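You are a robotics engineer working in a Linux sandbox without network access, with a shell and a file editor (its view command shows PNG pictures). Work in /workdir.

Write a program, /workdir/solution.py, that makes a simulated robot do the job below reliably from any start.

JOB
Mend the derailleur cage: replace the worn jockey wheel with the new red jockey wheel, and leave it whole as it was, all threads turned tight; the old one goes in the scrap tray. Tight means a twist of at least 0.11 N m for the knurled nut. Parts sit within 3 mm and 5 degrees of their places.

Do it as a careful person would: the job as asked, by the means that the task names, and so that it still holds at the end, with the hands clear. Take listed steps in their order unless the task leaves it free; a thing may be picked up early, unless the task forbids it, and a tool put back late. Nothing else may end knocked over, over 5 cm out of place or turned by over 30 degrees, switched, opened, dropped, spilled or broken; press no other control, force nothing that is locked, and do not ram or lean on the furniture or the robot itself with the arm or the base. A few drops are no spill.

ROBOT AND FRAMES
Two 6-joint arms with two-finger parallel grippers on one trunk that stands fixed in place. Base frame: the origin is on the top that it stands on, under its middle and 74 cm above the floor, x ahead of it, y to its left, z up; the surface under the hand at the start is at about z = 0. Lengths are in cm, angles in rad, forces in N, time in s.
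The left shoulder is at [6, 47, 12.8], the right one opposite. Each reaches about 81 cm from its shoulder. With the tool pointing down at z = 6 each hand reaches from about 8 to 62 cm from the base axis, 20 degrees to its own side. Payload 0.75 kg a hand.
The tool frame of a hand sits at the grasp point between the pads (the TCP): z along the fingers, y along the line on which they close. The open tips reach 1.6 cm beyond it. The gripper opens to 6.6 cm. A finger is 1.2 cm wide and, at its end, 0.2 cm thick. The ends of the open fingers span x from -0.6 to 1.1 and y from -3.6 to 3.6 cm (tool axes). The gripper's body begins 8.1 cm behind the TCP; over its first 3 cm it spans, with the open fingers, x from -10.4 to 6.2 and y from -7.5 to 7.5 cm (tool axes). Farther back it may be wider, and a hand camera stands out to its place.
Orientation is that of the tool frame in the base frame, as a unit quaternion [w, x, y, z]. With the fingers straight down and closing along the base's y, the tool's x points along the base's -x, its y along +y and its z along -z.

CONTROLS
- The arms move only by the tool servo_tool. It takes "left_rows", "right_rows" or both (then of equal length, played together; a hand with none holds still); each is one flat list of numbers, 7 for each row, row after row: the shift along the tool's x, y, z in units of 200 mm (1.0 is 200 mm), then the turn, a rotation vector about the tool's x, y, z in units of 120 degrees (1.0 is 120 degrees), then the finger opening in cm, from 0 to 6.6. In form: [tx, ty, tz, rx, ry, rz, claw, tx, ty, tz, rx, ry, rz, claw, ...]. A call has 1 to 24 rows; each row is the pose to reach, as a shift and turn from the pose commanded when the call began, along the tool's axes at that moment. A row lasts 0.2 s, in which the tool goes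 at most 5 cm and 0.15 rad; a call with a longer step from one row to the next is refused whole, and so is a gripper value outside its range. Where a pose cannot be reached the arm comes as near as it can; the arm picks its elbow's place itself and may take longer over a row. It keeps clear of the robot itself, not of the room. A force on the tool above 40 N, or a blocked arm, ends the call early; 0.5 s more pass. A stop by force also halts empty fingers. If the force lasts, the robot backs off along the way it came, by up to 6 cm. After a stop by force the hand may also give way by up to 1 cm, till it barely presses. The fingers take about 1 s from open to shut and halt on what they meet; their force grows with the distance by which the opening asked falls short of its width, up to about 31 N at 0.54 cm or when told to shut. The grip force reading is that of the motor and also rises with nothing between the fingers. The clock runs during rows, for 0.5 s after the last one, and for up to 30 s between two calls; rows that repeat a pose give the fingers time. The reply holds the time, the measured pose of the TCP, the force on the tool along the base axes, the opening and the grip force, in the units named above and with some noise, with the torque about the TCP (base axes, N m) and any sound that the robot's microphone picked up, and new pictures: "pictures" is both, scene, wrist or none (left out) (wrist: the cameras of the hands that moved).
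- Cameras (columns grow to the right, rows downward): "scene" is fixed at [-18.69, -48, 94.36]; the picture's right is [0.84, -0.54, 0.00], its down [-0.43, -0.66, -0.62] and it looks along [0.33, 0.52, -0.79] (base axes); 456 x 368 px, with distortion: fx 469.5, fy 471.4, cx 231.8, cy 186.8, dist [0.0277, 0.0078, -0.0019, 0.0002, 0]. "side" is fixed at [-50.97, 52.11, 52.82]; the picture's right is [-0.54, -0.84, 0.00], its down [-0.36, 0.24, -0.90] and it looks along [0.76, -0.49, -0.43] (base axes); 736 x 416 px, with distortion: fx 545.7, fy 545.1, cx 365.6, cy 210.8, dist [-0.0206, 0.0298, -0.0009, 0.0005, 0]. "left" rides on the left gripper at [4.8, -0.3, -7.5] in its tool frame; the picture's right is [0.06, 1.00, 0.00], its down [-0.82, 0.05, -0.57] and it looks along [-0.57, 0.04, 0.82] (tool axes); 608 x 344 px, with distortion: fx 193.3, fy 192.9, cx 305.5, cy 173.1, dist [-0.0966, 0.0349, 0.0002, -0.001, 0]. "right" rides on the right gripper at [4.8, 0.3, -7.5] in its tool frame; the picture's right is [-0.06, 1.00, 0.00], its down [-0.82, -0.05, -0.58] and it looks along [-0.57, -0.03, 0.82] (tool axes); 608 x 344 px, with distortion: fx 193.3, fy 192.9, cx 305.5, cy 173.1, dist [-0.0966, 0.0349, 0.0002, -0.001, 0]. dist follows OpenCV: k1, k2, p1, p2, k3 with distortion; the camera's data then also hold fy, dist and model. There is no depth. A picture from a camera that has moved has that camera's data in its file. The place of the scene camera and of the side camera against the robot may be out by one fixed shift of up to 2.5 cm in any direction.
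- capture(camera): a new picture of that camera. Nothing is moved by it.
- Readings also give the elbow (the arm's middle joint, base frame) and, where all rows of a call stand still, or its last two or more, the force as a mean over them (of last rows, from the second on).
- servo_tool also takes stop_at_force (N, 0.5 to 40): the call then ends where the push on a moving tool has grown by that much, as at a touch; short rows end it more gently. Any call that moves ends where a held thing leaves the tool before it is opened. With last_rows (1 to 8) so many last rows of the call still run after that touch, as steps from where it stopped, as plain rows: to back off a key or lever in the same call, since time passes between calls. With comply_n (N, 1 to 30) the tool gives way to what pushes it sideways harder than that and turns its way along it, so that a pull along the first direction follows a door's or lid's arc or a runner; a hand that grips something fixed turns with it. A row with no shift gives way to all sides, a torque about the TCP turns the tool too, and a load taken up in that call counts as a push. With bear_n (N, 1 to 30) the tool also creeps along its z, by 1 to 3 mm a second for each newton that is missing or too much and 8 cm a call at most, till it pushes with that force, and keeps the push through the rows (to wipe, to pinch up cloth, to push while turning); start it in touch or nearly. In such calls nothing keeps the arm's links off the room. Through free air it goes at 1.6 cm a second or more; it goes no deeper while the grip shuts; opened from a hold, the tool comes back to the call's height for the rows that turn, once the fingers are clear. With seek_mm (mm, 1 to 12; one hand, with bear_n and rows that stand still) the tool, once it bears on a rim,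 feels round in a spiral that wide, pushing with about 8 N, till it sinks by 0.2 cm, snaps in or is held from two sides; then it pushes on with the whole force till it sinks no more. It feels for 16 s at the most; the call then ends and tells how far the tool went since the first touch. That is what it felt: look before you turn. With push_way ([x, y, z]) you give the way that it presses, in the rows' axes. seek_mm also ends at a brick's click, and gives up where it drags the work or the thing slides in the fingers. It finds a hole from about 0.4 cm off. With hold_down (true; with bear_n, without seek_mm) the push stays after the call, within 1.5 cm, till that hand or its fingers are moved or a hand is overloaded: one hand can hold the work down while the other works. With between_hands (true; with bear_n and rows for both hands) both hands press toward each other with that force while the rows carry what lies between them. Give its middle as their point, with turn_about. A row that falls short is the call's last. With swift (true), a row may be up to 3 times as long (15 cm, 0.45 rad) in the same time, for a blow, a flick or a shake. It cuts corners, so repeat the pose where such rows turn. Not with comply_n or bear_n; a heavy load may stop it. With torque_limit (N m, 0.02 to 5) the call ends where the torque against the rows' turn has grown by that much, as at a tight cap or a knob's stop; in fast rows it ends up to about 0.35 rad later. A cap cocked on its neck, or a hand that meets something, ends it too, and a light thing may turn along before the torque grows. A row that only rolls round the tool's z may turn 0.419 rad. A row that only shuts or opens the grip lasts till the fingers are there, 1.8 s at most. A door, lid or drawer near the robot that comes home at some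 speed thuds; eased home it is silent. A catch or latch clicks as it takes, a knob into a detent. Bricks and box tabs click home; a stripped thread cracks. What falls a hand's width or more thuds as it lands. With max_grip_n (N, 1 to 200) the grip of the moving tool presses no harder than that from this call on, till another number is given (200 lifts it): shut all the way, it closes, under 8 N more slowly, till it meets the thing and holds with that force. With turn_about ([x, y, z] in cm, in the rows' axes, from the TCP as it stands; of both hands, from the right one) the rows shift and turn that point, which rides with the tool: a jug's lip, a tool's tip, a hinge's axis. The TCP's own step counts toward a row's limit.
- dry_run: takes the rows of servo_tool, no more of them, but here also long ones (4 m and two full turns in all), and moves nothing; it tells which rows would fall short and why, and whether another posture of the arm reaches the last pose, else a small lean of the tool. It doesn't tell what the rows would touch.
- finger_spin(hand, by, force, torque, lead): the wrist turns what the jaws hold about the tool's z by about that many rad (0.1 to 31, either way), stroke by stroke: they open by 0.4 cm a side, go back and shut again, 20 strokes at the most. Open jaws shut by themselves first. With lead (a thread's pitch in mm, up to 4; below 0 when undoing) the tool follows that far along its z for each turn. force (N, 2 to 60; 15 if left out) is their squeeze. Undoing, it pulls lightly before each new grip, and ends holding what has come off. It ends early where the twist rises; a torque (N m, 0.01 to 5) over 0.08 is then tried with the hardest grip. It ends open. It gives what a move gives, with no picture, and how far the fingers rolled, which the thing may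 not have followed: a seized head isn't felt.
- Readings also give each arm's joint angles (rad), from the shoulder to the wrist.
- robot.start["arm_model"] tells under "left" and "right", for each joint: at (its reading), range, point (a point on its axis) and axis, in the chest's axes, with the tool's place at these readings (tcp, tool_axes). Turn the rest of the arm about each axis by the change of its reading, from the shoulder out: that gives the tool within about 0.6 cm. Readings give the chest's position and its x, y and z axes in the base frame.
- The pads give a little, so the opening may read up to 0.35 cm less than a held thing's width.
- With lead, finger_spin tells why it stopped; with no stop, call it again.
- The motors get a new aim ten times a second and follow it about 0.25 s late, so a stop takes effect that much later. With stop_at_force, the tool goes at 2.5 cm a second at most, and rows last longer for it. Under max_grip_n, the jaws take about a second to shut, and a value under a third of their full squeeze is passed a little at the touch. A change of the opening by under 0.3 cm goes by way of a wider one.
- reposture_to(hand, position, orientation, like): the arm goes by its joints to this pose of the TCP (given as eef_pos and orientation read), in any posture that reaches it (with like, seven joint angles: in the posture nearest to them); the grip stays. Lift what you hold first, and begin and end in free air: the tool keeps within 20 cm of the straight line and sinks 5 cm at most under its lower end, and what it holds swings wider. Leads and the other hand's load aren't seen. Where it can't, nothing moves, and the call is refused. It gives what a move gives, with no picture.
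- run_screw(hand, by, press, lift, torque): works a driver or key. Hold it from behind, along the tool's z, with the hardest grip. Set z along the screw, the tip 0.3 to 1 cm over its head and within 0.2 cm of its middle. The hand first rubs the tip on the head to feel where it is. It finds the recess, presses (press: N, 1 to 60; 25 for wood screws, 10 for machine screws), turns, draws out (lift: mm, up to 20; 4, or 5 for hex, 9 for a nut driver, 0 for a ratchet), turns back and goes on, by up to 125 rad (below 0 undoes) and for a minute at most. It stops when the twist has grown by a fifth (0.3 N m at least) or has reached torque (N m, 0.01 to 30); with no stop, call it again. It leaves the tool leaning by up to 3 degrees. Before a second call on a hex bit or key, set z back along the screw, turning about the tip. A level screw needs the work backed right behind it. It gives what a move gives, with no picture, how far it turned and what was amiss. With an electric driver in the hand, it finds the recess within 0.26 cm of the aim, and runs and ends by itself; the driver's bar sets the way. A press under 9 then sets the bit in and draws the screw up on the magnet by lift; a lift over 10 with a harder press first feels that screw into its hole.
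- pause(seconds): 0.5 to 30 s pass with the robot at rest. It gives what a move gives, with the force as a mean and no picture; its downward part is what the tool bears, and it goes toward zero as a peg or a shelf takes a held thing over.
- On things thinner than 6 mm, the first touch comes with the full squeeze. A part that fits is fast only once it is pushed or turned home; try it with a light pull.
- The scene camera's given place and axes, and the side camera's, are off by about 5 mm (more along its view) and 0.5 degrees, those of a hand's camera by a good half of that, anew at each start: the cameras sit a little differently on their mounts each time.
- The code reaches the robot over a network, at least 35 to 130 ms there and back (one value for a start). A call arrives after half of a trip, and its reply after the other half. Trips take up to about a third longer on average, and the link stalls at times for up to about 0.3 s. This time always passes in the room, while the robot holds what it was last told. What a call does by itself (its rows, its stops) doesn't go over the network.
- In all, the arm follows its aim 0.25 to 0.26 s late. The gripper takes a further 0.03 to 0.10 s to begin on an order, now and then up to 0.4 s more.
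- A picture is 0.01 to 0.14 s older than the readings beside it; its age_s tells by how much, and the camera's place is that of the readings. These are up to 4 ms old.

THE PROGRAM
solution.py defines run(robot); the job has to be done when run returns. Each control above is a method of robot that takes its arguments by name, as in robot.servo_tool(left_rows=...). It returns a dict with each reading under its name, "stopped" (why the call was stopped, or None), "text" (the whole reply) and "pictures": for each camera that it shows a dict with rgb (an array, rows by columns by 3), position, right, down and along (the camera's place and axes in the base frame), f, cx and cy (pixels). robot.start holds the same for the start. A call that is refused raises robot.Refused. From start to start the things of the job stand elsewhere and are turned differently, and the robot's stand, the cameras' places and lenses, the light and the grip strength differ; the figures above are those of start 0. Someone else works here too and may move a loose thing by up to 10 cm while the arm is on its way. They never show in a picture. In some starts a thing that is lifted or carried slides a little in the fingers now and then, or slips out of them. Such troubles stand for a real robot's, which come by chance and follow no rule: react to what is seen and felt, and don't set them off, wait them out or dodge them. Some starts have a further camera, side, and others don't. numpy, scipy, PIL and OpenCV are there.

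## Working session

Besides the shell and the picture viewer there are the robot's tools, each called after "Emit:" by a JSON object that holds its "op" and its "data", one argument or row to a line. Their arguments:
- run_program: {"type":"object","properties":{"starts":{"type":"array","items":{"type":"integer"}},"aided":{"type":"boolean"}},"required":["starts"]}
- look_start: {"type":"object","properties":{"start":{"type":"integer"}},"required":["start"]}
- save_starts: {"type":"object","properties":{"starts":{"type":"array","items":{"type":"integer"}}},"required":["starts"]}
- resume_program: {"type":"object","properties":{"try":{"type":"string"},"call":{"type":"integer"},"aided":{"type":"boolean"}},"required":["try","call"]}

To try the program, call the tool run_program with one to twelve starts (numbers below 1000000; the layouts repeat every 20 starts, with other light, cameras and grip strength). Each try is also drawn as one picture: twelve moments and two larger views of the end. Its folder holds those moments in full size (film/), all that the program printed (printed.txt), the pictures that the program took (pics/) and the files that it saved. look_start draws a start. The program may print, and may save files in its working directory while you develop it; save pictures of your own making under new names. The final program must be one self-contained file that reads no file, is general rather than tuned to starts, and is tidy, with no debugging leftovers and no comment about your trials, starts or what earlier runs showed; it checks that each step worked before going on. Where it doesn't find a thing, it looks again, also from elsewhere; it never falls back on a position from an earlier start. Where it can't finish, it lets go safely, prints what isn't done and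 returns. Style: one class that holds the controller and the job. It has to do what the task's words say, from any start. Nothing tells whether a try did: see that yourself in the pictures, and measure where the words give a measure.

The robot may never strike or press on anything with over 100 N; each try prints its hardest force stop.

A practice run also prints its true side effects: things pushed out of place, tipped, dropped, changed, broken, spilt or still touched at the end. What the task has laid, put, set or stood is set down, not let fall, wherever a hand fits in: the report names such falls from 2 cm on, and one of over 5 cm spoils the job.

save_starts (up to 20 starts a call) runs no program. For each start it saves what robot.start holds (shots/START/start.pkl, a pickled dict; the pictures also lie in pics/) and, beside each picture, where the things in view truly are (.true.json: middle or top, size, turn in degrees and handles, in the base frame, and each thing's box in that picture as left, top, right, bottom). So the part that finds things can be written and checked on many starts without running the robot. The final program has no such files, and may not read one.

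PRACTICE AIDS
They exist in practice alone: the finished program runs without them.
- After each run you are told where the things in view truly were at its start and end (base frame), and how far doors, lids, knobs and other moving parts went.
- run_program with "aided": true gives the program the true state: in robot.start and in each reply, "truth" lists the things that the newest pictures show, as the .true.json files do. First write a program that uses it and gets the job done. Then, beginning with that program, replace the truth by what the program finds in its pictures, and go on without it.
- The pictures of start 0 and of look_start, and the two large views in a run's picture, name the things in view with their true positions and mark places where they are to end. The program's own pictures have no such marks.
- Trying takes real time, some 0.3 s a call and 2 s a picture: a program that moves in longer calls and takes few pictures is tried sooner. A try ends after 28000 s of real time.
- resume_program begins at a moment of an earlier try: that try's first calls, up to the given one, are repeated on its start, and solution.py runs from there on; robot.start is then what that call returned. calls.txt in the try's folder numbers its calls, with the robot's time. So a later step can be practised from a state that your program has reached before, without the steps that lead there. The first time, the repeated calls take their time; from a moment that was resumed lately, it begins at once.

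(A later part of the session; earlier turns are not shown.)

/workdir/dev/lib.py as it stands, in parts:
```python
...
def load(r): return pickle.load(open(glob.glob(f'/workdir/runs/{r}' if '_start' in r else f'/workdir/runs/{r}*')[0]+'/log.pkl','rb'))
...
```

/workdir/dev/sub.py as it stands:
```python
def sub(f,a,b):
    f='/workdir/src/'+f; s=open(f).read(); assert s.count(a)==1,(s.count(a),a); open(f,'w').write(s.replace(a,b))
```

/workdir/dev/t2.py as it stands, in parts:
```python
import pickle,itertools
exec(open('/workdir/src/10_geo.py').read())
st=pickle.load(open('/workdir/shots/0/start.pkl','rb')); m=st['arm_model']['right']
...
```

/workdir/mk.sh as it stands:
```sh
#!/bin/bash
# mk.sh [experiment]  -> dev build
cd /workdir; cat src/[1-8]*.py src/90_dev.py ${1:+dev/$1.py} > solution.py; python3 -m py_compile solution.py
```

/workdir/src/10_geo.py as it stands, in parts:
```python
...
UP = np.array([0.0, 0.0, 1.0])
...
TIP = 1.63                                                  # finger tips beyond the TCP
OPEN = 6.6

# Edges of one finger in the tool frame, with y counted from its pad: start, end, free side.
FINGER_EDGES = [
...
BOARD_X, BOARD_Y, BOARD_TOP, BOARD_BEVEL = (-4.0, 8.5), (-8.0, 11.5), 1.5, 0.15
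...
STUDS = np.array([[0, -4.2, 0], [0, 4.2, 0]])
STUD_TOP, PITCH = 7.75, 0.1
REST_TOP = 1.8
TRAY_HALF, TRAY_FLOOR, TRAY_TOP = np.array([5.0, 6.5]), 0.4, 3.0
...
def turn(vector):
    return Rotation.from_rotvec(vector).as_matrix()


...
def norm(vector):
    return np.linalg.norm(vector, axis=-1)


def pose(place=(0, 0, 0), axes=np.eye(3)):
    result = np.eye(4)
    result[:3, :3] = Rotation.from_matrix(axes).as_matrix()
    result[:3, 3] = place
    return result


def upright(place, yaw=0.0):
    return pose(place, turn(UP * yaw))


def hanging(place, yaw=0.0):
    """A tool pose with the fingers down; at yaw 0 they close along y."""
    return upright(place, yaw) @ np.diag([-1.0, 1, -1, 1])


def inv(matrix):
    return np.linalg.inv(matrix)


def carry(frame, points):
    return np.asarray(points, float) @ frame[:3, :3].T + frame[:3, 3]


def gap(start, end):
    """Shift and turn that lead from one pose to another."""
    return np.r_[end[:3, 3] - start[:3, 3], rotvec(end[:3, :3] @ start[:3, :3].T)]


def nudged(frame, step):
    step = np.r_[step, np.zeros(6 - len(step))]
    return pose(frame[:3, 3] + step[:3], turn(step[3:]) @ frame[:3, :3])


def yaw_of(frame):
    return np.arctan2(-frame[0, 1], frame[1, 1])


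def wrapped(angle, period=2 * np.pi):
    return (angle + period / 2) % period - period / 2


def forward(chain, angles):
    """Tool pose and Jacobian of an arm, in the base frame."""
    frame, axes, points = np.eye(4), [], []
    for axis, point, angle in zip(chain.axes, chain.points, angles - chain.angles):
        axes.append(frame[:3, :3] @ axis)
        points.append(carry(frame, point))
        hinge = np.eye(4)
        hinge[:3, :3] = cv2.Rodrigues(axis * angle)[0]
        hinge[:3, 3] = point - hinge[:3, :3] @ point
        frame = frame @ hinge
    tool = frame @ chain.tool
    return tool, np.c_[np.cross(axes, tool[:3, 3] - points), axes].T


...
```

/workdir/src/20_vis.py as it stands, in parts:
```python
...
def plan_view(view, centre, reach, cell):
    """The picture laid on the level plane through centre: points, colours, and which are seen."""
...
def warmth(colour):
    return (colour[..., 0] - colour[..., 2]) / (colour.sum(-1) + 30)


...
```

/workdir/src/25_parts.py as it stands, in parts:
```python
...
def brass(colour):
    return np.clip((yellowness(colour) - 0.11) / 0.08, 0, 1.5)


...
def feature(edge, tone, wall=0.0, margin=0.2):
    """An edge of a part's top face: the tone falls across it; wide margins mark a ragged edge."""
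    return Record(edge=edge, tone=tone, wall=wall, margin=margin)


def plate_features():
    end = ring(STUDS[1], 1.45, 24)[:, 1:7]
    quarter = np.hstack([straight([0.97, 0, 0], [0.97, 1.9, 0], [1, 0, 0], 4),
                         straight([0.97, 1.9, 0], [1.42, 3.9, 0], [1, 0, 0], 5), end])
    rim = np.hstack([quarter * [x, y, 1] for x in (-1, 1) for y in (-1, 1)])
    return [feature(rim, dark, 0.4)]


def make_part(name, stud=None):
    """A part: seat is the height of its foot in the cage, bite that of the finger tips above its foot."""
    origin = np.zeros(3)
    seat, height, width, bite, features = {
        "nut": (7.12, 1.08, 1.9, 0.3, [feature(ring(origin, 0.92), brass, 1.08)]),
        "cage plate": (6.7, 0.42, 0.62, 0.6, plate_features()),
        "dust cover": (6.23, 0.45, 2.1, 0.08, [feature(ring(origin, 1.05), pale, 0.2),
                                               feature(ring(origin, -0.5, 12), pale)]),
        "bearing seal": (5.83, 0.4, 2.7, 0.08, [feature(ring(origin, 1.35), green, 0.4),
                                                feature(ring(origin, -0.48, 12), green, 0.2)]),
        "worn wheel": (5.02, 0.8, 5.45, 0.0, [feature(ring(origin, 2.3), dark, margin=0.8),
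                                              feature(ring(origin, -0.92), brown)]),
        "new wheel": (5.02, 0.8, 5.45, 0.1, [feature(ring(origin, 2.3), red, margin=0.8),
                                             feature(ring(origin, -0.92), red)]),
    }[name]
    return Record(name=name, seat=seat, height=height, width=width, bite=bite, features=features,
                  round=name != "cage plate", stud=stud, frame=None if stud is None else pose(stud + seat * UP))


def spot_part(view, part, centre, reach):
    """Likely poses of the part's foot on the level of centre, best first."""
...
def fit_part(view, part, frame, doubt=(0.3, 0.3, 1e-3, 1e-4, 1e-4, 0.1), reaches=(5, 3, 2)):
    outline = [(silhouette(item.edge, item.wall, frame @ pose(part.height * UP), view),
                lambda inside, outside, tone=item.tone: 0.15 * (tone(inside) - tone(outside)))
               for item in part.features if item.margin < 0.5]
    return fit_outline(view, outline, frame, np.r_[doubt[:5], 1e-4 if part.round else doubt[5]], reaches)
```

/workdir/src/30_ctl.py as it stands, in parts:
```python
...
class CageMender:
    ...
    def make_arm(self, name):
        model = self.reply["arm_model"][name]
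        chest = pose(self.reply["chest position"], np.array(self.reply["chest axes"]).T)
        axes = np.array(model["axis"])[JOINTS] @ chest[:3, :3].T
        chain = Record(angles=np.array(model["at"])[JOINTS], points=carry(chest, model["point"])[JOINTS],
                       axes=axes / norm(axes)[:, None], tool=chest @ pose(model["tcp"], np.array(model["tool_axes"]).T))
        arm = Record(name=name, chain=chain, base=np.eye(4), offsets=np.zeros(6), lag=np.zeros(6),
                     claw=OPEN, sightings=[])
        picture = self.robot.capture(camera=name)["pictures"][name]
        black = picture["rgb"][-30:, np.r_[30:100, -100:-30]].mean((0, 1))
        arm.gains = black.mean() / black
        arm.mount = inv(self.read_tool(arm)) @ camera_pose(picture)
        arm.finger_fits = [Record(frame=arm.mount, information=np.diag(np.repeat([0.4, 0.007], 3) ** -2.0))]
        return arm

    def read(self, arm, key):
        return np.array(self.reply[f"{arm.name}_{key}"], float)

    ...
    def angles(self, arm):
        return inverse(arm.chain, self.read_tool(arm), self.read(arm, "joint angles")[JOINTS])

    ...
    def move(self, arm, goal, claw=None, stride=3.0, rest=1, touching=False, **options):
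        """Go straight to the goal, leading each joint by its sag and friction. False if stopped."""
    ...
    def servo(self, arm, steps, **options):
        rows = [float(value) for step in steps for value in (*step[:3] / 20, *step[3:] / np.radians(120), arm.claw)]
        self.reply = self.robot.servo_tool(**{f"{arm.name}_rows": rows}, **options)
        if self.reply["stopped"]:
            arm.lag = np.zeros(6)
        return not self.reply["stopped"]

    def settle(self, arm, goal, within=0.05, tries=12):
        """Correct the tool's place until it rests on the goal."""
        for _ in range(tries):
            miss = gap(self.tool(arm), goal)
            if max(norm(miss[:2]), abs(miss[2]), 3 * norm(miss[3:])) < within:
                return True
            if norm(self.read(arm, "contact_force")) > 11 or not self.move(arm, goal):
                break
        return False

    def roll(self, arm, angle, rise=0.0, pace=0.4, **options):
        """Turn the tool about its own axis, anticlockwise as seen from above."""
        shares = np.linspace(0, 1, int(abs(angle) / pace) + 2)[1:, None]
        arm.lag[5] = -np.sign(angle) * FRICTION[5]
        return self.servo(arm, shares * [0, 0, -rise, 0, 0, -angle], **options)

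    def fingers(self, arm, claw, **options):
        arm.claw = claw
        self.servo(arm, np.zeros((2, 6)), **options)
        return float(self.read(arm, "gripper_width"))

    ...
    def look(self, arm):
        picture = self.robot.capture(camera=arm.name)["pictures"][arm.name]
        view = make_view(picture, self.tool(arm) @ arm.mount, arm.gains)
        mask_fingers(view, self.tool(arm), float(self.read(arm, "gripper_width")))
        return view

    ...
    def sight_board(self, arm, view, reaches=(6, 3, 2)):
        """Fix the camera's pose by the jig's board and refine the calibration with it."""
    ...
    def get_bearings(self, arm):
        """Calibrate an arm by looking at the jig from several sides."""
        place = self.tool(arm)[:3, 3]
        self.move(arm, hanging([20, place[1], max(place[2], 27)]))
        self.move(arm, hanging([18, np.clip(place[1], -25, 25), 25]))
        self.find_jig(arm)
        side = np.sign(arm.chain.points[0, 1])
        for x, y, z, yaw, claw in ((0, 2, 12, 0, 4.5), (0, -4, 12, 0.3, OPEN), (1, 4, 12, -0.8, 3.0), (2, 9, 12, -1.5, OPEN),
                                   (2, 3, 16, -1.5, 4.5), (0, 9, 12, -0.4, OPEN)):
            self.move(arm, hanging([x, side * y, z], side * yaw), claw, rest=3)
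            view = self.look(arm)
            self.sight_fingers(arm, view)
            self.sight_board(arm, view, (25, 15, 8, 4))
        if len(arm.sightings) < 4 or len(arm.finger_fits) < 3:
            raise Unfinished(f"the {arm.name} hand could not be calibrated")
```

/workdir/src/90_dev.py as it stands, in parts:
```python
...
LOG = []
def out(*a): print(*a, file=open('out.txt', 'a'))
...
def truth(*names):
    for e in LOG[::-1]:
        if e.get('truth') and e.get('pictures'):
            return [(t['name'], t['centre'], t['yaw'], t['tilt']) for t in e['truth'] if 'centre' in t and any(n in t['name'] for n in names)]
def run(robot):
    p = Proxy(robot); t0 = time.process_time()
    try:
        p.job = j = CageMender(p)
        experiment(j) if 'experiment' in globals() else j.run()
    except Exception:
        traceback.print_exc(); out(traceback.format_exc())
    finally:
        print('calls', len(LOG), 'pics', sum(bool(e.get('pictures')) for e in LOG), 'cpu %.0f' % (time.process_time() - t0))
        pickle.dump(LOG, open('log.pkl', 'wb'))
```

View /workdir/v/a.png

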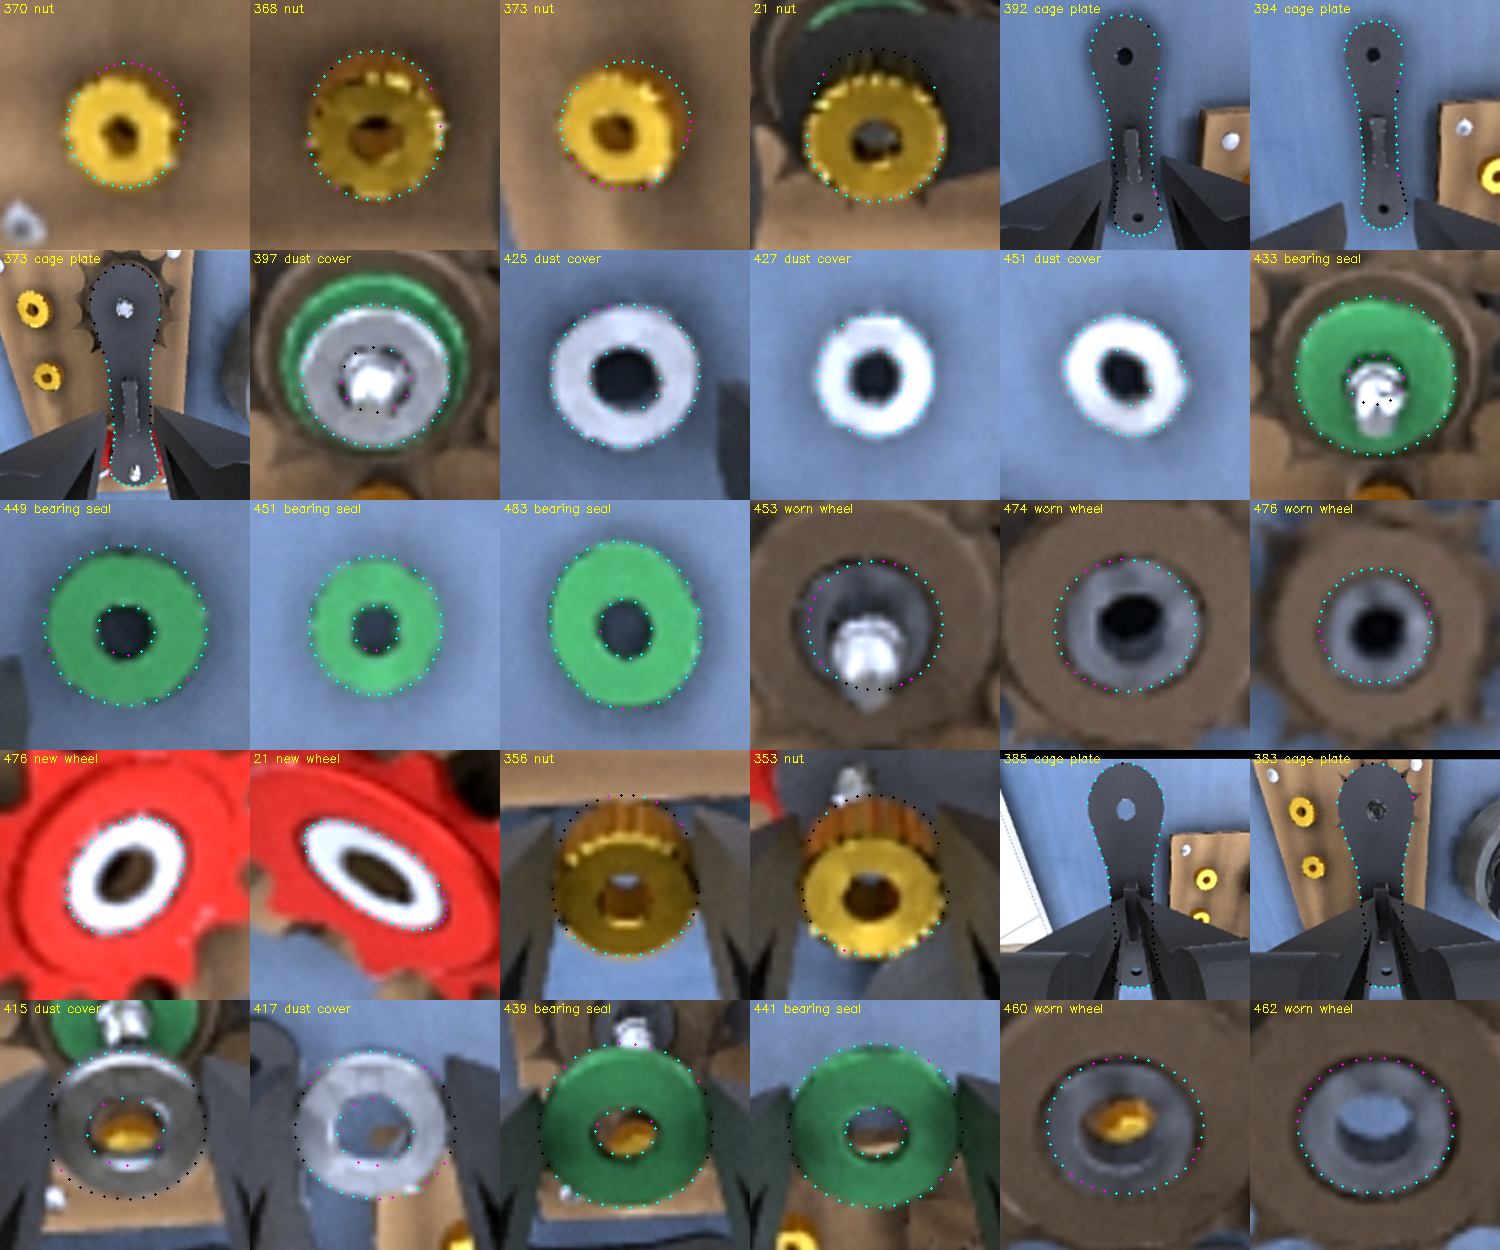

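```bash
cd /workdir && python3 - <<'E'
exec(open('/workdir/dev/lib.py').read())
L=load('009')
for lo,hi in((-5,-3),(3,5)):
  for yaw in(0,1):
    P=np.array([e['tool'][:3,3] for e in L if e.get('tag') in('roll','fingers') and 1.7<e['w']<1.8 and lo<e['tool'][1,3]<hi and (abs(yaw_of(e['tool']))>1)==yaw]); print(len(P),P[:,:2].mean(0).round(3).tolist(),P[:,:2].std(0))
E
cat > src/40_job.py <<'E'

    # ------------------------------------------------------------ finding things

    def travel(self, arm, goal, claw=None):
        """Go to the goal over the top of the cage."""
        tool = self.tool(arm)
        if norm(gap(tool, goal)[:2]) > 1 or norm(gap(tool, goal)[3:]) > 0.1:
            if tool[2, 3] < CLEAR - 0.5:
                self.move(arm, nudged(tool, UP * (CLEAR - tool[2, 3])), stride=1.5)
            self.move(arm, nudged(goal, UP * max(CLEAR - goal[2, 3], 0)), claw)
        if not self.move(arm, goal, claw, stride=1.5, rest=2) or norm(gap(self.tool(arm), goal)[:3]) > 1.5:
            raise RuntimeError(f"the {arm.name} hand did not get there")

    def easy_yaw(self, arm, place):
        """The yaw at which the wrist is in the middle of its range."""
        way = place - carry(arm.base, arm.chain.points[0])
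        return np.arctan2(way[1], way[0])

    def look_down(self, arm, place, yaw, height=CLEAR):
        """Put the camera nearly over a place and look."""
        goal = hanging([*place[:2], height], yaw)
        self.travel(arm, goal @ pose([0.16 * (height + 7.5 - place[2]) - arm.mount[0, 3], 0, 0]),
                    None if arm.load else OPEN)
        return self.look(arm)

    def parking_place(self, arm, part):
        """A bare place near the cage with room for the part and the fingers."""
        if part.name == "nut":
            return np.array([5.8, -4.0 + 4 * (part is self.nuts[1]), BOARD_TOP])
        cell = 0.25
        for centre in np.array([[4.0, -18, 0], [10, -8, 0], [8, -26, 0]]):
            points, colours, seen = plan_view(self.look_down(arm, centre, np.pi / 2, 18), centre, 20, cell)
            tint = warmth(cv2.blur(colours, (3, 3)))
            table = np.median(tint[seen & (tint < 0)])
            bare = (seen & (abs(tint - table) < 0.45 * abs(table)) & (beyond_board(points) > 0)).astype(np.uint8)
            if not part.round:
                bare = cv2.erode(bare, np.ones((int(7 / cell), 1)))
            room = cv2.distanceTransform(bare, cv2.DIST_L2, 5) * cell
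            in_base = carry(inv(arm.base), points)
            fit = ((room > 3.4) & (norm(in_base) > 17) & (in_base[..., 0] < 25)
                   & (abs(norm((in_base - arm.chain.points[0])[..., :2]) - 36) < 14))
            if fit.any():
                return points[fit][(norm(points - STUDS[0]) - 2 * np.minimum(room, 4.5))[fit].argmin()]
        raise RuntimeError("there is no room to put it down")

    def locate(self, arm, part):
        """Find a loose part, first where it was last seen and then all round."""
        last = part.frame[:3, 3]
        places = [(last, CLEAR, 12)] + [(np.array([x, y, 0.0]), 18, 16) for x, y in ((4, -18), (4, -4), (4, 8), (8, -28))]
        for place, height, reach in places:
            yaw = 0 if beyond_board(place) < 0 else self.easy_yaw(arm, place)
            view = self.look_down(arm, place, yaw, height)
            for guess in spot_part(view, part, np.r_[place[:2], min(last[2], REST_TOP)], reach)[:3]:
                if guess.match > 0.6 and self.examine(arm, part, guess.frame):
                    return
        raise RuntimeError(f"the {part.name} was not found")

    def examine(self, arm, part, frame):
        """Fix a part's pose from two views, the second with the hand ready above it."""
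        rays = []
        for ready in (False, True):
            yaw = self.grip_yaw(arm, part, frame)
            if ready:
                self.travel(arm, hanging(frame[:3, 3] + UP * (part.height + TIP + 2.5), yaw), min(part.width + 2, OPEN))
            view = self.look(arm) if ready else self.look_down(arm, frame[:3, 3], yaw)
            guesses = spot_part(view, part, frame[:3, 3], 2)
            if not guesses or guesses[0].match < 0.65:
                return False
            frame = fit_part(view, part, guesses[0].frame).frame
        part.frame = frame
        return True

    def grip_yaw(self, arm, part, frame):
        place = frame[:3, 3]
        easy = self.easy_yaw(arm, place)
        if not part.round:
            return easy + wrapped(yaw_of(frame) + np.pi / 2 - easy, np.pi)
        if beyond_board(place) < 0:
            return 0.0

        def awkwardness(yaw):
            corners = carry(inv(arm.base) @ hanging(place, yaw), [[-10.4, y, 0] for y in (-5, 0, 5)])
            return abs(yaw - easy) + max(0, 9 - norm(corners[:, :2]).min()) + max(0, corners[:, 0].max() - 29)

        return min(easy + np.linspace(-1.5, 1.5, 13), key=awkwardness)

    def find_tray(self, arm):
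        """The middle of the scrap tray's floor."""
        place = self.tray
        for offset in ([0, 0, 0], [0, 0, 0], [0, 0, 0], [8, 0, 0], [0, -8, 0], [0, 0, 0]):
            view = self.look_down(arm, place + offset, self.easy_yaw(arm, place), 20)
            points, colours, seen = plan_view(view, np.r_[place[:2], TRAY_TOP], 25, 0.25)
            count, labels, stats, _ = cv2.connectedComponentsWithStats(((brass(colours) > 0.7) & seen).astype(np.uint8))
            if count > 1 and stats[1:, -1].max() > 400:
                middle, size, _ = cv2.minAreaRect(points[labels == 1 + stats[1:, -1].argmax()][:, :2].astype(np.float32))
                place = np.r_[middle, TRAY_FLOOR]
                if np.all(abs(np.sort(size) - 2 * TRAY_HALF) < 2):
                    self.tray = place
                    return place
        raise RuntimeError("the scrap tray was not found")

    # ------------------------------------------------------------ handling

    def grip(self, arm, part, yaw):
        """Come down round a part and shut the fingers on it."""
        goal = hanging(part.frame[:3, 3] + UP * (part.bite + TIP), yaw)
        above = nudged(goal, UP * 1.4)
        self.travel(arm, above, min(part.width + 1.3, OPEN))
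        self.settle(arm, above, 0.15)
        self.move(arm, nudged(goal, UP * 0.05), stride=0.5)
        self.settle(arm, goal, 0.06)
        miss = gap(self.tool(arm), goal)
        if norm(miss[:2]) > 0.3 or abs(miss[2]) > 0.4 * part.height:
            raise RuntimeError(f"the fingers did not get round the {part.name}")
        if not -0.4 < self.fingers(arm, 0) - part.width < 0.15:
            raise RuntimeError(f"the fingers did not shut on the {part.name}")
        self.take(arm, part)

    def take(self, arm, part):
        """Note that the fingers hold the part, and how."""
        tool = self.tool(arm)
        arm.load, arm.hold = part, inv(tool) @ upright(part.frame[:3, 3], yaw_of(tool) - np.pi / 2)
        arm.hold[1, 3] = 0

    def lift(self, arm, height):
        tool = self.tool(arm)
        goal = nudged(tool, UP * height)
        self.move(arm, nudged(tool, UP * 1.0), stride=0.3, touching=True)
        if self.tool(arm)[2, 3] < tool[2, 3] + 0.3 or not self.move(arm, goal, stride=0.5):
            raise RuntimeError(f"the {arm.load.name} is stuck")
        arm.load.stud = None

    def check_hold(self, arm):
        """See how the part lies in the fingers."""
        part, tool, view = arm.load, self.tool(arm), self.look(arm)
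        fit = fit_part(view, part, tool @ arm.hold)
        out('hold', part.name, gap(arm.hold, inv(tool) @ fit.frame) * [1, 1, 1, 57, 57, 57], fit.count, '%.2f %.2f' % (fit.share, fit.cover), true_hold(self, arm))  # DEV
        if fit.cover > 0.55:
            arm.hold = inv(tool) @ fit.frame
        return view

    def holding_at(self, arm, place, yaw):
        """The tool pose that brings the held part's foot level onto a place."""
        return upright(place, yaw - np.pi / 2) @ inv(arm.hold)

    def foot(self, arm):
        return (self.tool(arm) @ arm.hold)[:3, 3]

    def push(self, arm):
        return self.read(arm, "contact_force")[2]

    def let_go(self, arm):
        part, tool = arm.load, self.tool(arm)
        part.frame, arm.load = tool @ arm.hold, None
        self.move(arm, tool, touching=True)
        self.fingers(arm, min(part.width + 1.3, OPEN))
        self.move(arm, nudged(tool, UP * 3), stride=1.0)

    def set_down(self, arm, place):
        """Lower the held part till it stands on the place, and let go."""
        part = arm.load
        goal = self.holding_at(arm, place, self.grip_yaw(arm, part, pose(place)))
        self.travel(arm, nudged(goal, UP * 4))
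        self.move(arm, nudged(goal, UP * 0.5), stride=0.5, stop_at_force=14)
        self.settle(arm, nudged(goal, UP * 0.3), 0.15)
        for depth in (0.0, 0.15, 0.3, 0.5):
            if self.foot(arm)[2] > place[2] + 0.8:
                raise RuntimeError("something is in the way")
            self.move(arm, nudged(goal, -UP * depth), stride=0.2, touching=True)
            if self.push(arm) > 3.5:
                break
        self.let_go(arm)
        part.frame[2, 3] = place[2]

    def slide_on(self, arm, place, yaw):
        """Lower the held part over the stud onto its place, backing off and aiming anew where it catches."""
        part = arm.load
        self.travel(arm, self.holding_at(arm, np.r_[place[:2], STUD_TOP + 1], yaw))
        self.sight_board(arm, self.check_hold(arm))
        level, catches = STUD_TOP + 0.15, 0
        while catches < 24:
            aim = place + 0.045 * np.sqrt(max(catches - 2, 0)) * turn(UP * 2.4 * catches)[0]
            self.settle(arm, self.holding_at(arm, np.r_[aim[:2], level], yaw), 0.05 if level > STUD_TOP else 0.08)
            level = max(level - 0.45, place[2] - 0.1)
            self.move(arm, self.holding_at(arm, np.r_[aim[:2], level], yaw), stride=0.15, touching=True)
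            reached = self.foot(arm)[2]
            out('peck', part.name, catches, self.foot(arm) - place, '%.2f' % (level - place[2]), self.read(arm, 'contact_force'))  # DEV
            if reached < place[2] + 0.12:
                return
            if self.push(arm) > 3.5:
                level, catches = reached + 0.15, catches + 1
                self.move(arm, self.holding_at(arm, np.r_[aim[:2], level], yaw))
        raise RuntimeError(f"the {part.name} does not go over the stud")

    # ------------------------------------------------------------ steps of the job

    def unscrew(self, arm, nut):
        """Turn a nut back, half a turn at a time, till a light pull lifts it."""
        self.travel(arm, hanging(nut.stud + UP * CLEAR), 3.0)
        self.sight_board(arm, self.look(arm))
        for _ in range(24):
            self.grip_nut(arm, nut, 0)
            self.roll(arm, np.pi, PITCH / 2)
            nut.frame[2, 3] = min(nut.frame[2, 3] + PITCH / 2, STUD_TOP)
            if nut.frame[2, 3] > STUD_TOP - 0.2 and self.comes_up(arm, nut):
                return
            self.fingers(arm, 3.0)
            self.roll(arm, -np.pi)
        raise RuntimeError("the nut does not come off")

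    def grip_nut(self, arm, nut, yaw):
        goal = hanging(nut.frame[:3, 3] + UP * (nut.bite + TIP), yaw)
        self.move(arm, goal, stride=0.5)
        self.settle(arm, goal, 0.09)
        if not -0.4 < self.fingers(arm, 0) - nut.width < 0.15:
            raise RuntimeError("the fingers did not shut on the nut")

    def comes_up(self, arm, nut):
        """Pull lightly on a gripped nut."""
        tool = self.tool(arm)
        self.take(arm, nut)
        self.move(arm, nudged(tool, UP * 0.35), touching=True)
        if self.tool(arm)[2, 3] < tool[2, 3] + 0.15 and self.push(arm) > -6:
            self.move(arm, nudged(tool, UP * 0.7), touching=True)
        if self.tool(arm)[2, 3] > tool[2, 3] + 0.15:
            return True
        arm.load = None
        self.move(arm, nudged(tool, -UP * 0.05), touching=True)
        return False

    def take_off(self, arm, part):
        """Take a part off its stud, or pick it up where it lies."""
        if part.stud is None:
            self.locate(arm, part)
            self.grip(arm, part, self.grip_yaw(arm, part, part.frame))
            self.lift(arm, 4)
        else:
            if part.name == "nut":
                self.unscrew(arm, part)
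            else:
                yaw = 0 if part.round else np.pi / 2
                self.travel(arm, hanging(part.stud + UP * CLEAR, yaw), min(part.width + 1.3, OPEN))
                self.sight_board(arm, self.look(arm))
                self.grip(arm, part, yaw)
            self.lift(arm, STUD_TOP + 1.5 - part.frame[2, 3])
        self.check_hold(arm)

    def put_aside(self, part):
        place = self.parking_place(self.right, part)
        self.take_off(self.right, part)
        self.set_down(self.right, place)

    def step_back(self, arm):
        """Take an arm out of the other's way."""
        side = np.sign(arm.chain.points[0, 1])
        self.travel(arm, arm.base @ hanging([16, side * 27, 20], -side * 1.0))

    def scrap(self, wheel):
        self.step_back(self.right)
        self.find_tray(self.left)
        self.take_off(self.left, wheel)
        self.set_down(self.left, self.find_tray(self.left))
        self.step_back(self.left)

    def put_on(self, part, stud):
        arm = self.right
        self.take_off(arm, part)
        self.slide_on(arm, stud + UP * part.seat, 0 if part.round else np.pi / 2)
        self.let_go(arm)
        part.stud = stud
        self.look(arm)

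    def screw_on(self, nut, stud):
        arm = self.right
        self.take_off(arm, nut)
        top = stud + UP * STUD_TOP
        self.travel(arm, self.holding_at(arm, top + UP, np.pi))
        self.sight_board(arm, self.check_hold(arm))
        for _ in range(6):
            self.settle(arm, self.holding_at(arm, top + 0.12 * UP, np.pi), 0.04, 20)
            for depth in (0.1, 0.25, 0.4):
                self.move(arm, self.holding_at(arm, top - depth * UP, np.pi), stride=0.1, touching=True)
                if self.push(arm) > 4:
                    break
            out('nut at', self.foot(arm) - top); self.look(arm); out(truth('nut'))  # DEV
            self.roll(arm, -np.pi - 0.8, pace=0.25)
            out('nut at', self.foot(arm) - top); self.look(arm); out(truth('nut'))  # DEV
            nut.frame = pose(np.r_[stud[:2], self.foot(arm)[2]])
            if not self.comes_up(arm, nut):
                break
            self.roll(arm, np.pi + 0.8)
        else:
            raise RuntimeError("the nut does not take the thread")
        nut.stud = stud
        self.fingers(arm, 3.0)
        self.roll(arm, np.pi + 0.8)
        for n in range(16):
            self.grip_nut(arm, nut, np.pi)
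            start = self.angles(arm)[5]
            free = self.roll(arm, -np.pi, -PITCH / 2, pace=0.4 if n < 8 else 0.14, torque_limit=0.15)
            self.look(arm); out(n, truth('nut'))  # DEV
            nut.frame[2, 3] = max(nut.frame[2, 3] - PITCH / 2, nut.seat)
            if not free:
                for k in range(14): self.servo(arm, np.array([[0, 0, 0, 0, 0, 0.02]] * 4)); self.look(arm); out('  tight', k, self.angles(arm)[5], self.read(arm, 'moment')[2], truth('nut'))  # DEV
            turned = self.angles(arm)[5] - start
            self.fingers(arm, 3.0)
            if not free:
                break
            self.roll(arm, turned)
        self.move(arm, nudged(self.tool(arm), UP * 3), stride=1.0)

    def run(self):
        for arm in (self.left, self.right):
            place = self.tool(arm)[:3, 3]
            self.move(arm, hanging([20, place[1], max(place[2], 27)]))
            self.step_back(arm)
        for arm in (self.left, self.right):
            self.get_bearings(arm)
            self.step_back(arm)
        stud = STUDS[0]
        self.tray = np.array([0, 25, TRAY_FLOOR])
        self.nuts = [make_part("nut", place) for place in STUDS]
        plate = make_part("cage plate", np.zeros(3))
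        cover, seal, worn = (make_part(name, stud) for name in ("dust cover", "bearing seal", "worn wheel"))
        new = make_part("new wheel")
        new.frame = pose([0, -20, REST_TOP])
        for part in (*self.nuts, plate, cover, seal):
            self.put_aside(part)
        self.scrap(worn)
        for part in (new, seal, cover):
            self.put_on(part, stud)
        self.put_on(plate, np.zeros(3))
        for nut, place in zip(self.nuts, STUDS):
            self.screw_on(nut, place)
        self.step_back(self.right)
E
python3 - <<'E'
import sys; sys.path.insert(0,'/workdir/dev')
from sub import sub
sub('10_geo.py','OPEN = 6.6\n','OPEN = 6.6\nCLEAR = 11.5                                                # TCP height that carries a part over the cage\n')
sub('10_geo.py','def forward(chain','''def beyond_board(points):
    """How far points lie outside the jig's board, seen from above; below zero over it."""
    bounds = np.array([BOARD_X, BOARD_Y])
    return (abs(points[..., :2] - bounds.mean(1)) - np.ptp(bounds, axis=1) / 2).max(-1)


def forward(chain''')
sub('30_ctl.py','''        place = self.tool(arm)[:3, 3]
        self.move(arm, hanging([20, place[1], max(place[2], 27)]))
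        self.move(arm, hanging([18, np.clip(place[1], -25, 25), 25]))
''','')
sub('30_ctl.py','sightings=[])','sightings=[], load=None, hold=None)')
sub('30_ctl.py','''        return not self.reply["stopped"]''','''        if arm.load and self.read(arm, "gripper_width") < arm.load.width - 0.45:
            part, arm.load = arm.load, None
            part.frame, part.stud = pose(self.tool(arm)[:3, 3] * [1, 1, 0]), None
            raise RuntimeError(f"the {part.name} slipped out of the fingers")
        return not self.reply["stopped"]''')
sub('25_parts.py','''    return [feature(rim, dark, 0.4)]''','''    return [feature(rim, dark, 0.4)]''')
sub('90_dev.py','def run(robot):','''def true_hold(j, a):
    o = np.array([12, round(inv(j.right.base)[1, 3] / 5) * 5, 0]); T = j.tool(a); p = a.load; key = p.name.split()[-1]
    c = [t for t in LOG[-1].get('truth') or [] if key in t['name'] and 'centre' in t and norm(t['centre'] - o - T[:3, 3]) < 3]
    return ('true', carry(inv(T), c[0]['centre'] - o - UP * (p.height if p.round else 1.3) / 2) - a.hold[:3, 3], c[0]['tilt']) if c else ''
def run(robot):''')
E
./mk.sh
```

```text
16 [0.011, -4.222] [0.05 0.02]
16 [-0.087, -4.223] [0.04 0.02]
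13 [-0.006, 4.202] [0.03 0.01]
13 [-0.075, 4.206] [0.08 0.01]
```

Emit:
{"op": "run_program", "data": {
  "starts": [0],
  "aided": true
}}

```text
start 0: the program ran to its end; ended at 1264 s after 1019 calls; force stops 0; side effects: none; picture: runs/010_start0/film.png
truly, at the start (base frame, cm): red jockey wheel middle [12.0, 4.2, 5.4], turned -90.0 degrees; bearing seal middle [12.0, 4.2, 6.0], turned -90.0 degrees; red jockey wheel middle [10.4, -23.2, 2.2], turned -62.0 degrees; bearing seal middle [12.0, -4.2, 6.0], turned -90.0 degrees; cage plate middle [12.0, 0.0, 7.3], turned -90.0 degrees; knurled nut middle [12.0, 4.2, 7.7], turned -90.0 degrees; knurled nut middle [12.0, -4.2, 7.7], turned -90.0 degrees; worn jockey wheel middle [12.0, -4.2, 5.4], turned -90.0 degrees; scrap tray top [12.0, 28.0, 0.4], turned -90.0 degrees; oil can middle [49.8, 43.0, 9.3], turned -104.0 degrees; masking tape middle [52.2, -43.0, 1.3], turned -76.0 degrees; scrap tray middle [12.0, 28.0, 1.5], turned -90.0 degrees; leaflet middle [43.2, -1.1, 13.3], turned -88.0 degrees; wheel rest middle [10.4, -23.2, 0.9], turned -62.0 degrees
truly, at the end (base frame, cm): red jockey wheel middle [12.0, 4.2, 5.4], turned -90.0 degrees; bearing seal middle [12.0, 4.2, 6.0], turned -90.0 degrees; dust cover middle [12.0, 4.2, 6.4], turned -90.0 degrees; red jockey wheel middle [12.0, -4.2, 5.4], turned -143.0 degrees; bearing seal middle [12.0, -4.2, 6.0], turned -89.0 degrees; cage plate middle [12.0, -0.1, 7.3], turned -90.0 degrees; knurled nut middle [12.0, -4.2, 7.6], turned 18.0 degrees; knurled nut middle [12.0, 4.2, 7.6], turned 6.0 degrees; worn jockey wheel middle [11.7, 28.3, 0.8], turned -163.0 degrees; scrap tray top [11.9, 28.1, 0.4], turned -90.0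 degrees; scrap tray middle [11.9, 28.1, 1.5], turned -90.0 degrees; wheel rest middle [10.4, -23.2, 0.9], turned -62.0 degrees; leaflet middle [43.2, -1.1, 13.3], turned -88.0 degrees; oil can middle [49.8, 43.0, 9.3], turned -104.0 degrees; masking tape middle [52.2, -43.0, 1.3], turned -76.0 degrees
calls 1020 pics 124 cpu 22
```

```bash
cd /workdir && f=runs/010_start0/out.txt; grep -E "^(hold|peck|nut at)" $f | cut -c1-170; grep -E "^[0-9]+ \[|tight|torque_limit" $f | sed 's/knurled nut//g' | head -44 | cut -c1-330 | sed -E 's/tilt \[[^]]*\]//; s/, \(.., \[17.*//'
```

```text
hold nut [-0.03 -0.01 -0.   -0.   -0.    0.  ] 15 1.00 0.62 ('true', array([ 0.04, -0.04,  0.05]), 0)
hold nut [-0.12  0.01 -0.    0.   -0.    0.  ] 11 0.85 0.44 ('true', array([-0.01,  0.04, -0.08]), 0)
hold cage plate [ 0.01 -0.04  0.   -0.    0.    0.3 ] 23 0.85 0.68 ('true', array([ 0.07, -0.03, -0.05]), 0)
hold dust cover [-0.06 -0.03 -0.    0.   -0.   -0.  ] 22 0.71 0.61 ('true', array([-0.06, -0.01, -0.02]), 1)
hold bearing seal [ 0.05 -0.02  0.   -0.    0.   -0.  ] 27 0.71 0.71 ('true', array([-0.02,  0.02, -0.  ]), 0)
hold worn wheel [ 0.07  0.05  0.    0.   -0.   -0.  ] 28 0.78 0.78 ('true', array([-0.02, -0.04, -0.01]), 1)
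hold new wheel [ 0.07 -0.01 -0.    0.    0.   -0.  ] 33 0.92 0.92 ('true', array([ 0.01,  0.  , -0.03]), 0)
hold new wheel [ 0.02 -0.   -0.    0.   -0.   -0.  ] 33 0.92 0.92 ('true', array([-0.03, -0.01,  0.  ]), 0)
peck new wheel 0 [-0.02  0.13  2.68] 2.43 [0.  1.2 0.8]
peck new wheel 0 [-0.01  0.19  2.13] 1.98 [-0.7  0.5  1.2]
peck new wheel 0 [-0.01 -0.05  1.63] 1.53 [ 0.  -0.1  0.3]
peck new wheel 0 [-0.05  0.02  1.11] 1.08 [-0.5  1.   0.1]
peck new wheel 0 [-0.03  0.02  0.6 ] 0.63 [0.6 0.4 1.3]
peck new wheel 0 [-0.02  0.02  0.28] 0.18 [-0.3 -0.7  2. ]
peck new wheel 0 [0.   0.   0.03] -0.10 [-1.5 -2.5  9.1]
hold bearing seal [-0.07 -0.02  0.    0.    0.   -0.  ] 35 0.92 0.92 ('true', array([-0.11, -0.03,  0.02]), 0)
hold bearing seal [ 0.03 -0.01 -0.   -0.    0.    0.  ] 36 0.95 0.95 ('true', array([-0.03,  0.05,  0.03]), 0)
peck bearing seal 0 [0.03 0.05 1.56] 1.62 [0.8 0.6 1.7]
peck bearing seal 0 [0.01 0.01 1.19] 1.17 [0.  0.5 1.3]
peck bearing seal 0 [ 0.01 -0.04  0.71] 0.72 [0.8 1.8 1.4]
peck bearing seal 0 [-0.01 -0.06  0.17] 0.27 [-0.1  2.   0.8]
peck bearing seal 0 [ 0.01 -0.05  0.01] -0.10 [0.1 2.3 0.4]
hold dust cover [-0.04  0.02 -0.    0.    0.   -0.  ] 20 0.56 0.56 ('true', array([-0.1 , -0.05, -0.06]), 0)
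hold dust cover [-0.02 -0.03 -0.    0.    0.   -0.  ] 27 0.82 0.75 ('true', array([-0.01, -0.02, -0.01]), 1)
peck dust cover 0 [ 0.07 -0.    1.39] 1.22 [-0.6  0.3  1.3]
peck dust cover 0 [-0.05 -0.17  0.62] 0.77 [0.9 2.1 0.8]
peck dust cover 0 [-0.06  0.17  0.46] 0.32 [-0.7  0.9  9.1]
peck dust cover 1 [ 0.12 -0.02  0.46] 0.16 [0.4 0.7 6.7]
peck dust cover 2 [-0.04 -0.1   0.46] 0.16 [-1.  -0.4  6.2]
peck dust cover 3 [ 0.1  -0.01  0.44] 0.16 [0.7 0.4 5. ]
peck dust cover 4 [-0.01  0.02  0.26] 0.14 [ 0.1 -0.2  2.4]
peck dust cover 4 [-0.02  0.01 -0.02] -0.10 [0.  0.9 5.3]
hold cage plate [ 0.03 -0.02  0.   -0.   -0.    0.07] 34 1.00 1.00 ('true', array([ 0.03, -0.1 , -0.01]), 0)
hold cage plate [-0.   -0.01  0.    0.    0.    0.14] 31 0.91 0.91 ('true', array([0.02, 0.05, 0.04]), 0)
peck cage plate 0 [-0.04 -0.04  1.13] 0.75 [-0.3  0.2  2. ]
peck cage plate 0 [-0.04  0.01  0.37] 0.30 [0.8 1.4 1.9]
peck cage plate 0 [ 0.   -0.    0.02] -0.10 [0.2 0.2 6.2]
hold nut [ 0.03 -0.02  0.   -0.   -0.    0.  ] 17 0.71 0.71 ('true', array([ 0.03, -0.03,  0.07]), 1)
hold nut [ 0.05 -0.03  0.   -0.   -0.   -0.  ] 15 1.00 0.58 ('true', array([0.  , 0.05, 0.08]), 0)
nut at [-0.04 -0.02  0.08]
nut at [-0.03 -0.05 -0.  ]
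hold nut [ 0.04 -0.05  0.   -0.   -0.    0.  ] 20 0.83 0.83 ('true', array([-0.04, -0.04,  0.08]), 0)
hold nut [-0.01  0.06 -0.   -0.   -0.    0.  ] 12 0.92 0.48 ('true', array([0.01, 0.1 , 0.06]), 1)
nut at [-0.01  0.05  0.05]
nut at [-0.06  0.03 -0.07]
695 screw_on/roll r 879.4 [-0.09 -4.21  9.64]  yaw 1 F [-1.1 -2.9  2.2] Mz 0.03 w 1.78 g 31.2 {'torque_limit': 0.15} 
0 [('', [12.0, -4.2, 8.2], 61.0, 0), ('', [18.0, -3.9, 2.0], -105.0, 0)]
701 screw_on/roll r 887.2 [-0.14 -4.21  9.57]  yaw 2 F [0.5 2.5 0.5] Mz 0.04 w 1.78 g 31.5 {'torque_limit': 0.15} 
1 [('', [12.0, -4.2, 8.1], -118.0, 0), ('', [18.0, -3.9, 2.0], -105.0, 0)]
709 screw_on/roll r 896.9 [-0.15 -4.19  9.41]  yaw 1 F [-0.2  0.8  1.4] Mz 0.0 w 1.78 g 31.0 {'torque_limit': 0.15} 
2 [('', [12.0, -4.2, 8.1], 62.0, 0), ('', [18.0, -3.9, 2.0], -105.0, 0)]
720 screw_on/roll r 909.7 [-0.08 -4.19  9.45]  yaw 1 F [-0.3 -0.6  1.6] Mz 0.03 w 1.78 g 30.9 {'torque_limit': 0.15} 
3 [('', [12.0, -4.2, 8.0], -118.0, 0), ('', [18.0, -3.9, 2.0], -105.0, 0)]
726 screw_on/roll r 918.0 [-0.04 -4.2   9.38]  yaw 2 F [0.6 3.2 0.2] Mz 0.04 w 1.78 g 31.4 {'torque_limit': 0.15} 
4 [('', [12.0, -4.2, 8.0], 63.0, 0), ('', [18.0, -3.9, 2.0], -105.0, 0)]
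733 screw_on/roll r 926.7 [-0.09 -4.19  9.34]  yaw 1 F [ 1.1  3.7 -0.4] Mz 0.03 w 1.78 g 30.6 {'torque_limit': 0.15} 
5 [('', [12.0, -4.2, 7.9], -117.0, 0), ('', [18.0, -3.9, 2.0], -105.0, 0)]
742 screw_on/roll r 937.6 [-0.05 -4.18  9.3 ]  yaw 0 F [-0.3  3.   1. ] Mz 0.04 w 1.78 g 30.9 {'torque_limit': 0.15} 
6 [('', [12.0, -4.2, 7.9], 63.0, 0), ('', [18.0, -3.9, 2.0], -105.0, 0)]
748 screw_on/roll r 945.3 [-0.11 -4.19  9.26]  yaw 2 F [ 1.3  3.2 -0.2] Mz 0.07 w 1.78 g 30.8 {'torque_limit': 0.15} 
7 [('', [12.0, -4.2, 7.8], -116.0, 0), ('', [18.0, -3.9, 2.0], -105.0, 0)]
759 screw_on/roll r 961.5 [-0.07 -4.22  9.18]  yaw 0 F [-0.8 -1.   0.5] Mz 0.05 w 1.78 g 30.7 {'torque_limit': 0.15} 
8 [('', [12.0, -4.2, 7.8], 64.0, 0), ('', [18.0, -3.9, 2.0], -105.0, 0)]
767 screw_on/roll r 974.4 [-0.12 -4.21  9.11]  yaw 1 F [0.7 4.4 0.1] Mz 0.08 w 1.78 g 31.1 {'torque_limit': 0.15} 
9 [('', [12.0, -4.2, 7.7], -116.0, 0), ('', [18.0, -3.9, 2.0], -105.0, 0)]
774 screw_on/roll r 986.5 [-0.05 -4.18  9.19]  yaw 1 F [-0.8 -6.6  1.7] Mz 0.04 w 1.78 g 30.7 {'torque_limit': 0.15} 
10 [('', [12.0, -4.2, 7.7], 64.0, 0), ('', [18.0, -3.9, 2.0], -105.0, 0)]
782 screw_on/roll r 998.2 [-0.03 -4.39  9.13]  yaw 91 F [-0.6 -1.   0.4] Mz -0.14 w 1.78 g 30.6 {'torque_limit': 0.15} stopped in row 13 (right hand): the torque grew by the amount asked; the commanded pose is now the measured one stopped in row 13 (right hand): the torque grew by the amount asked; the commanded 
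11 [('', [12.0, -4.2, 7.6], 18.0, 0), ('', [18.0, -3.9, 2.0], -105.0, 0)]
  tight 0 -0.13164140886262016 0.15 [('', [12.0, -4.2, 7.6], 18.0, 0), ('', [18.0, -3.9, 2.0], -105.0, 0)]
  tight 1 -0.11285710634982404 0.11 [('', [12.0, -4.2, 7.6], 18.0, 0), ('', [18.0, -3.9, 2.0], -105.0, 0)]
  tight 2 -0.09141721244477075 0.17 [('', [12.0, -4.2, 7.6], 18.0, 0), ('', [18.0, -3.9, 2.0], -105.0, 0)]
  tight 3 -0.07887213331718752 0.2 [('', [12.0, -4.2, 7.6], 18.0, 0), ('', [18.0, -3.9, 2.0], -105.0, 0)]
  tight 4 -0.054557162105572043 0.04 [('', [12.0, -4.2, 7.6], 18.0, 0), ('', [18.0, -3.9, 2.0], -105.0, 0)]
  tight 5 -0.03108642236195067 0.09 [('', [12.0, -4.2, 7.6], 18.0, 0), ('', [18.0, -3.9, 2.0], -105.0, 0)]
  tight 6 -0.016315074141456942 0.16 [('', [12.0, -4.2, 7.6], 18.0, 0), ('', [18.0, -3.9, 2.0], -105.0, 0)]
  tight 7 0.006247091557706098 0.14 [('', [12.0, -4.2, 7.6], 18.0, 0), ('', [18.0, -3.9, 2.0], -105.0, 0)]
  tight 8 0.022312848691700877 0.18 [('', [12.0, -4.2, 7.6], 18.0, 0), ('', [18.0, -3.9, 2.0], -105.0, 0)]
  tight 9 0.03792616100046814 0.19 [('', [12.0, -4.2, 7.6], 18.0, 0), ('', [18.0, -3.9, 2.0], -105.0, 0)]
  tight 10 0.06774387389619273 0.15 [('', [12.0, -4.2, 7.6], 18.0, 0), ('', [18.0, -3.9, 2.0], -105.0, 0)]
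  tight 11 0.0820909813728435 0.16 [('', [12.0, -4.2, 7.6], 18.0, 0), ('', [18.0, -3.9, 2.0], -105.0, 0)]
  tight 12 0.10241272572594931 0.26 [('', [12.0, -4.2, 7.6], 18.0, 0), ('', [18.0, -3.9, 2.0], -105.0, 0)]
  tight 13 0.12446283041535437 0.07 [('', [12.0, -4.2, 7.6], 18.0, 0), ('', [18.0, -3.9, 2.0], -105.0, 0)]
882 screw_on/roll r 1102.7 [-0.04  4.25  9.67]  yaw 1 F [-0.9 -5.1 -0.3] Mz 0.04 w 1.78 g 30.2 {'torque_limit': 0.15} 
0 [('', [12.0, -4.2, 7.6], 18.0, 0), ('', [12.0, 4.2, 8.2], 70.0, 0)]
893 screw_on/roll r 1115.6 [-0.07  4.23  9.43]  yaw 1 F [-0.6  1.2  0.5] Mz 0.03 w 1.78 g 31.2 {'torque_limit': 0.15} 
1 [('', [12.0, -4.2, 7.6], 18.0, 0), ('', [12.0, 4.2, 8.1], -109.0, 0)]
902 screw_on/roll r 1126.3 [0.01 4.22 9.46]  yaw 1 F [-0.7  0.2  0.6] Mz 0.03 w 1.78 g 31.1 {'torque_limit': 0.15} 
2 [('', [12.0, -4.2, 7.6], 18.0, 0), ('', [12.0, 4.2, 8.1], 72.0, 0)]
```

```bash
cd /workdir && sed -n 779,783p runs/010_start0/calls.txt | cut -c1-150; cat > dev/x4.py <<'E'
def experiment(j):
    a = j.right; a.claw = 0
    q = lambda: round(j.angles(a)[5], 3)
    def tr(): j.look(a); return truth('nut')[0][1:]
    j.roll(a, -0.7); out(q(), tr())
    for k in range(16):
        j.servo(a, np.array([[0, 0, 0, 0, 0, 0.012]])); out('step', k, q(), j.read(a, 'moment')[2], tr())
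    for k in range(3): j.reply = j.robot.pause(seconds=1); out('pause', q(), j.read(a, 'moment')[2])
    for lim in (0.1, 0.15, 0.2, 0.25, 0.3, 0.4, 0.5):
        j.fingers(a, 3); j.roll(a, q() + 1.2); j.fingers(a, 0); q0 = q()
        ok = j.roll(a, -1.1, pace=0.05, torque_limit=lim); out('lim', lim, ok, round(q() - q0, 3), j.read(a, 'moment')[2], tr(), j.reply['text'][-100:].replace('\n', ' ') if 'sound' in j.reply['text'] else '')
    j.fingers(a, 3)
    for t in (0.13, 0.2):
        j.reply = j.robot.finger_spin(hand='right', by=3, lead=1, torque=t, force=31); out('spin', t, tr())
    j.fingers(a, 3); j.roll(a, q() - 1.); j.fingers(a, 0)
    for k in range(12):
        j.servo(a, np.array([[0, 0, 0, 0, 0, -0.012]])); out('back', k, q(), j.read(a, 'moment')[2], tr())
    for k in range(3): j.roll(a, 0.5); out('back', q(), j.read(a, 'moment')[2], tr())
E
./mk.sh x4
```

```text
779 991.9 s servo_tool
780 992.8 s servo_tool
781 994.0 s servo_tool
782 998.2 s servo_tool
783 998.2 s capture
```

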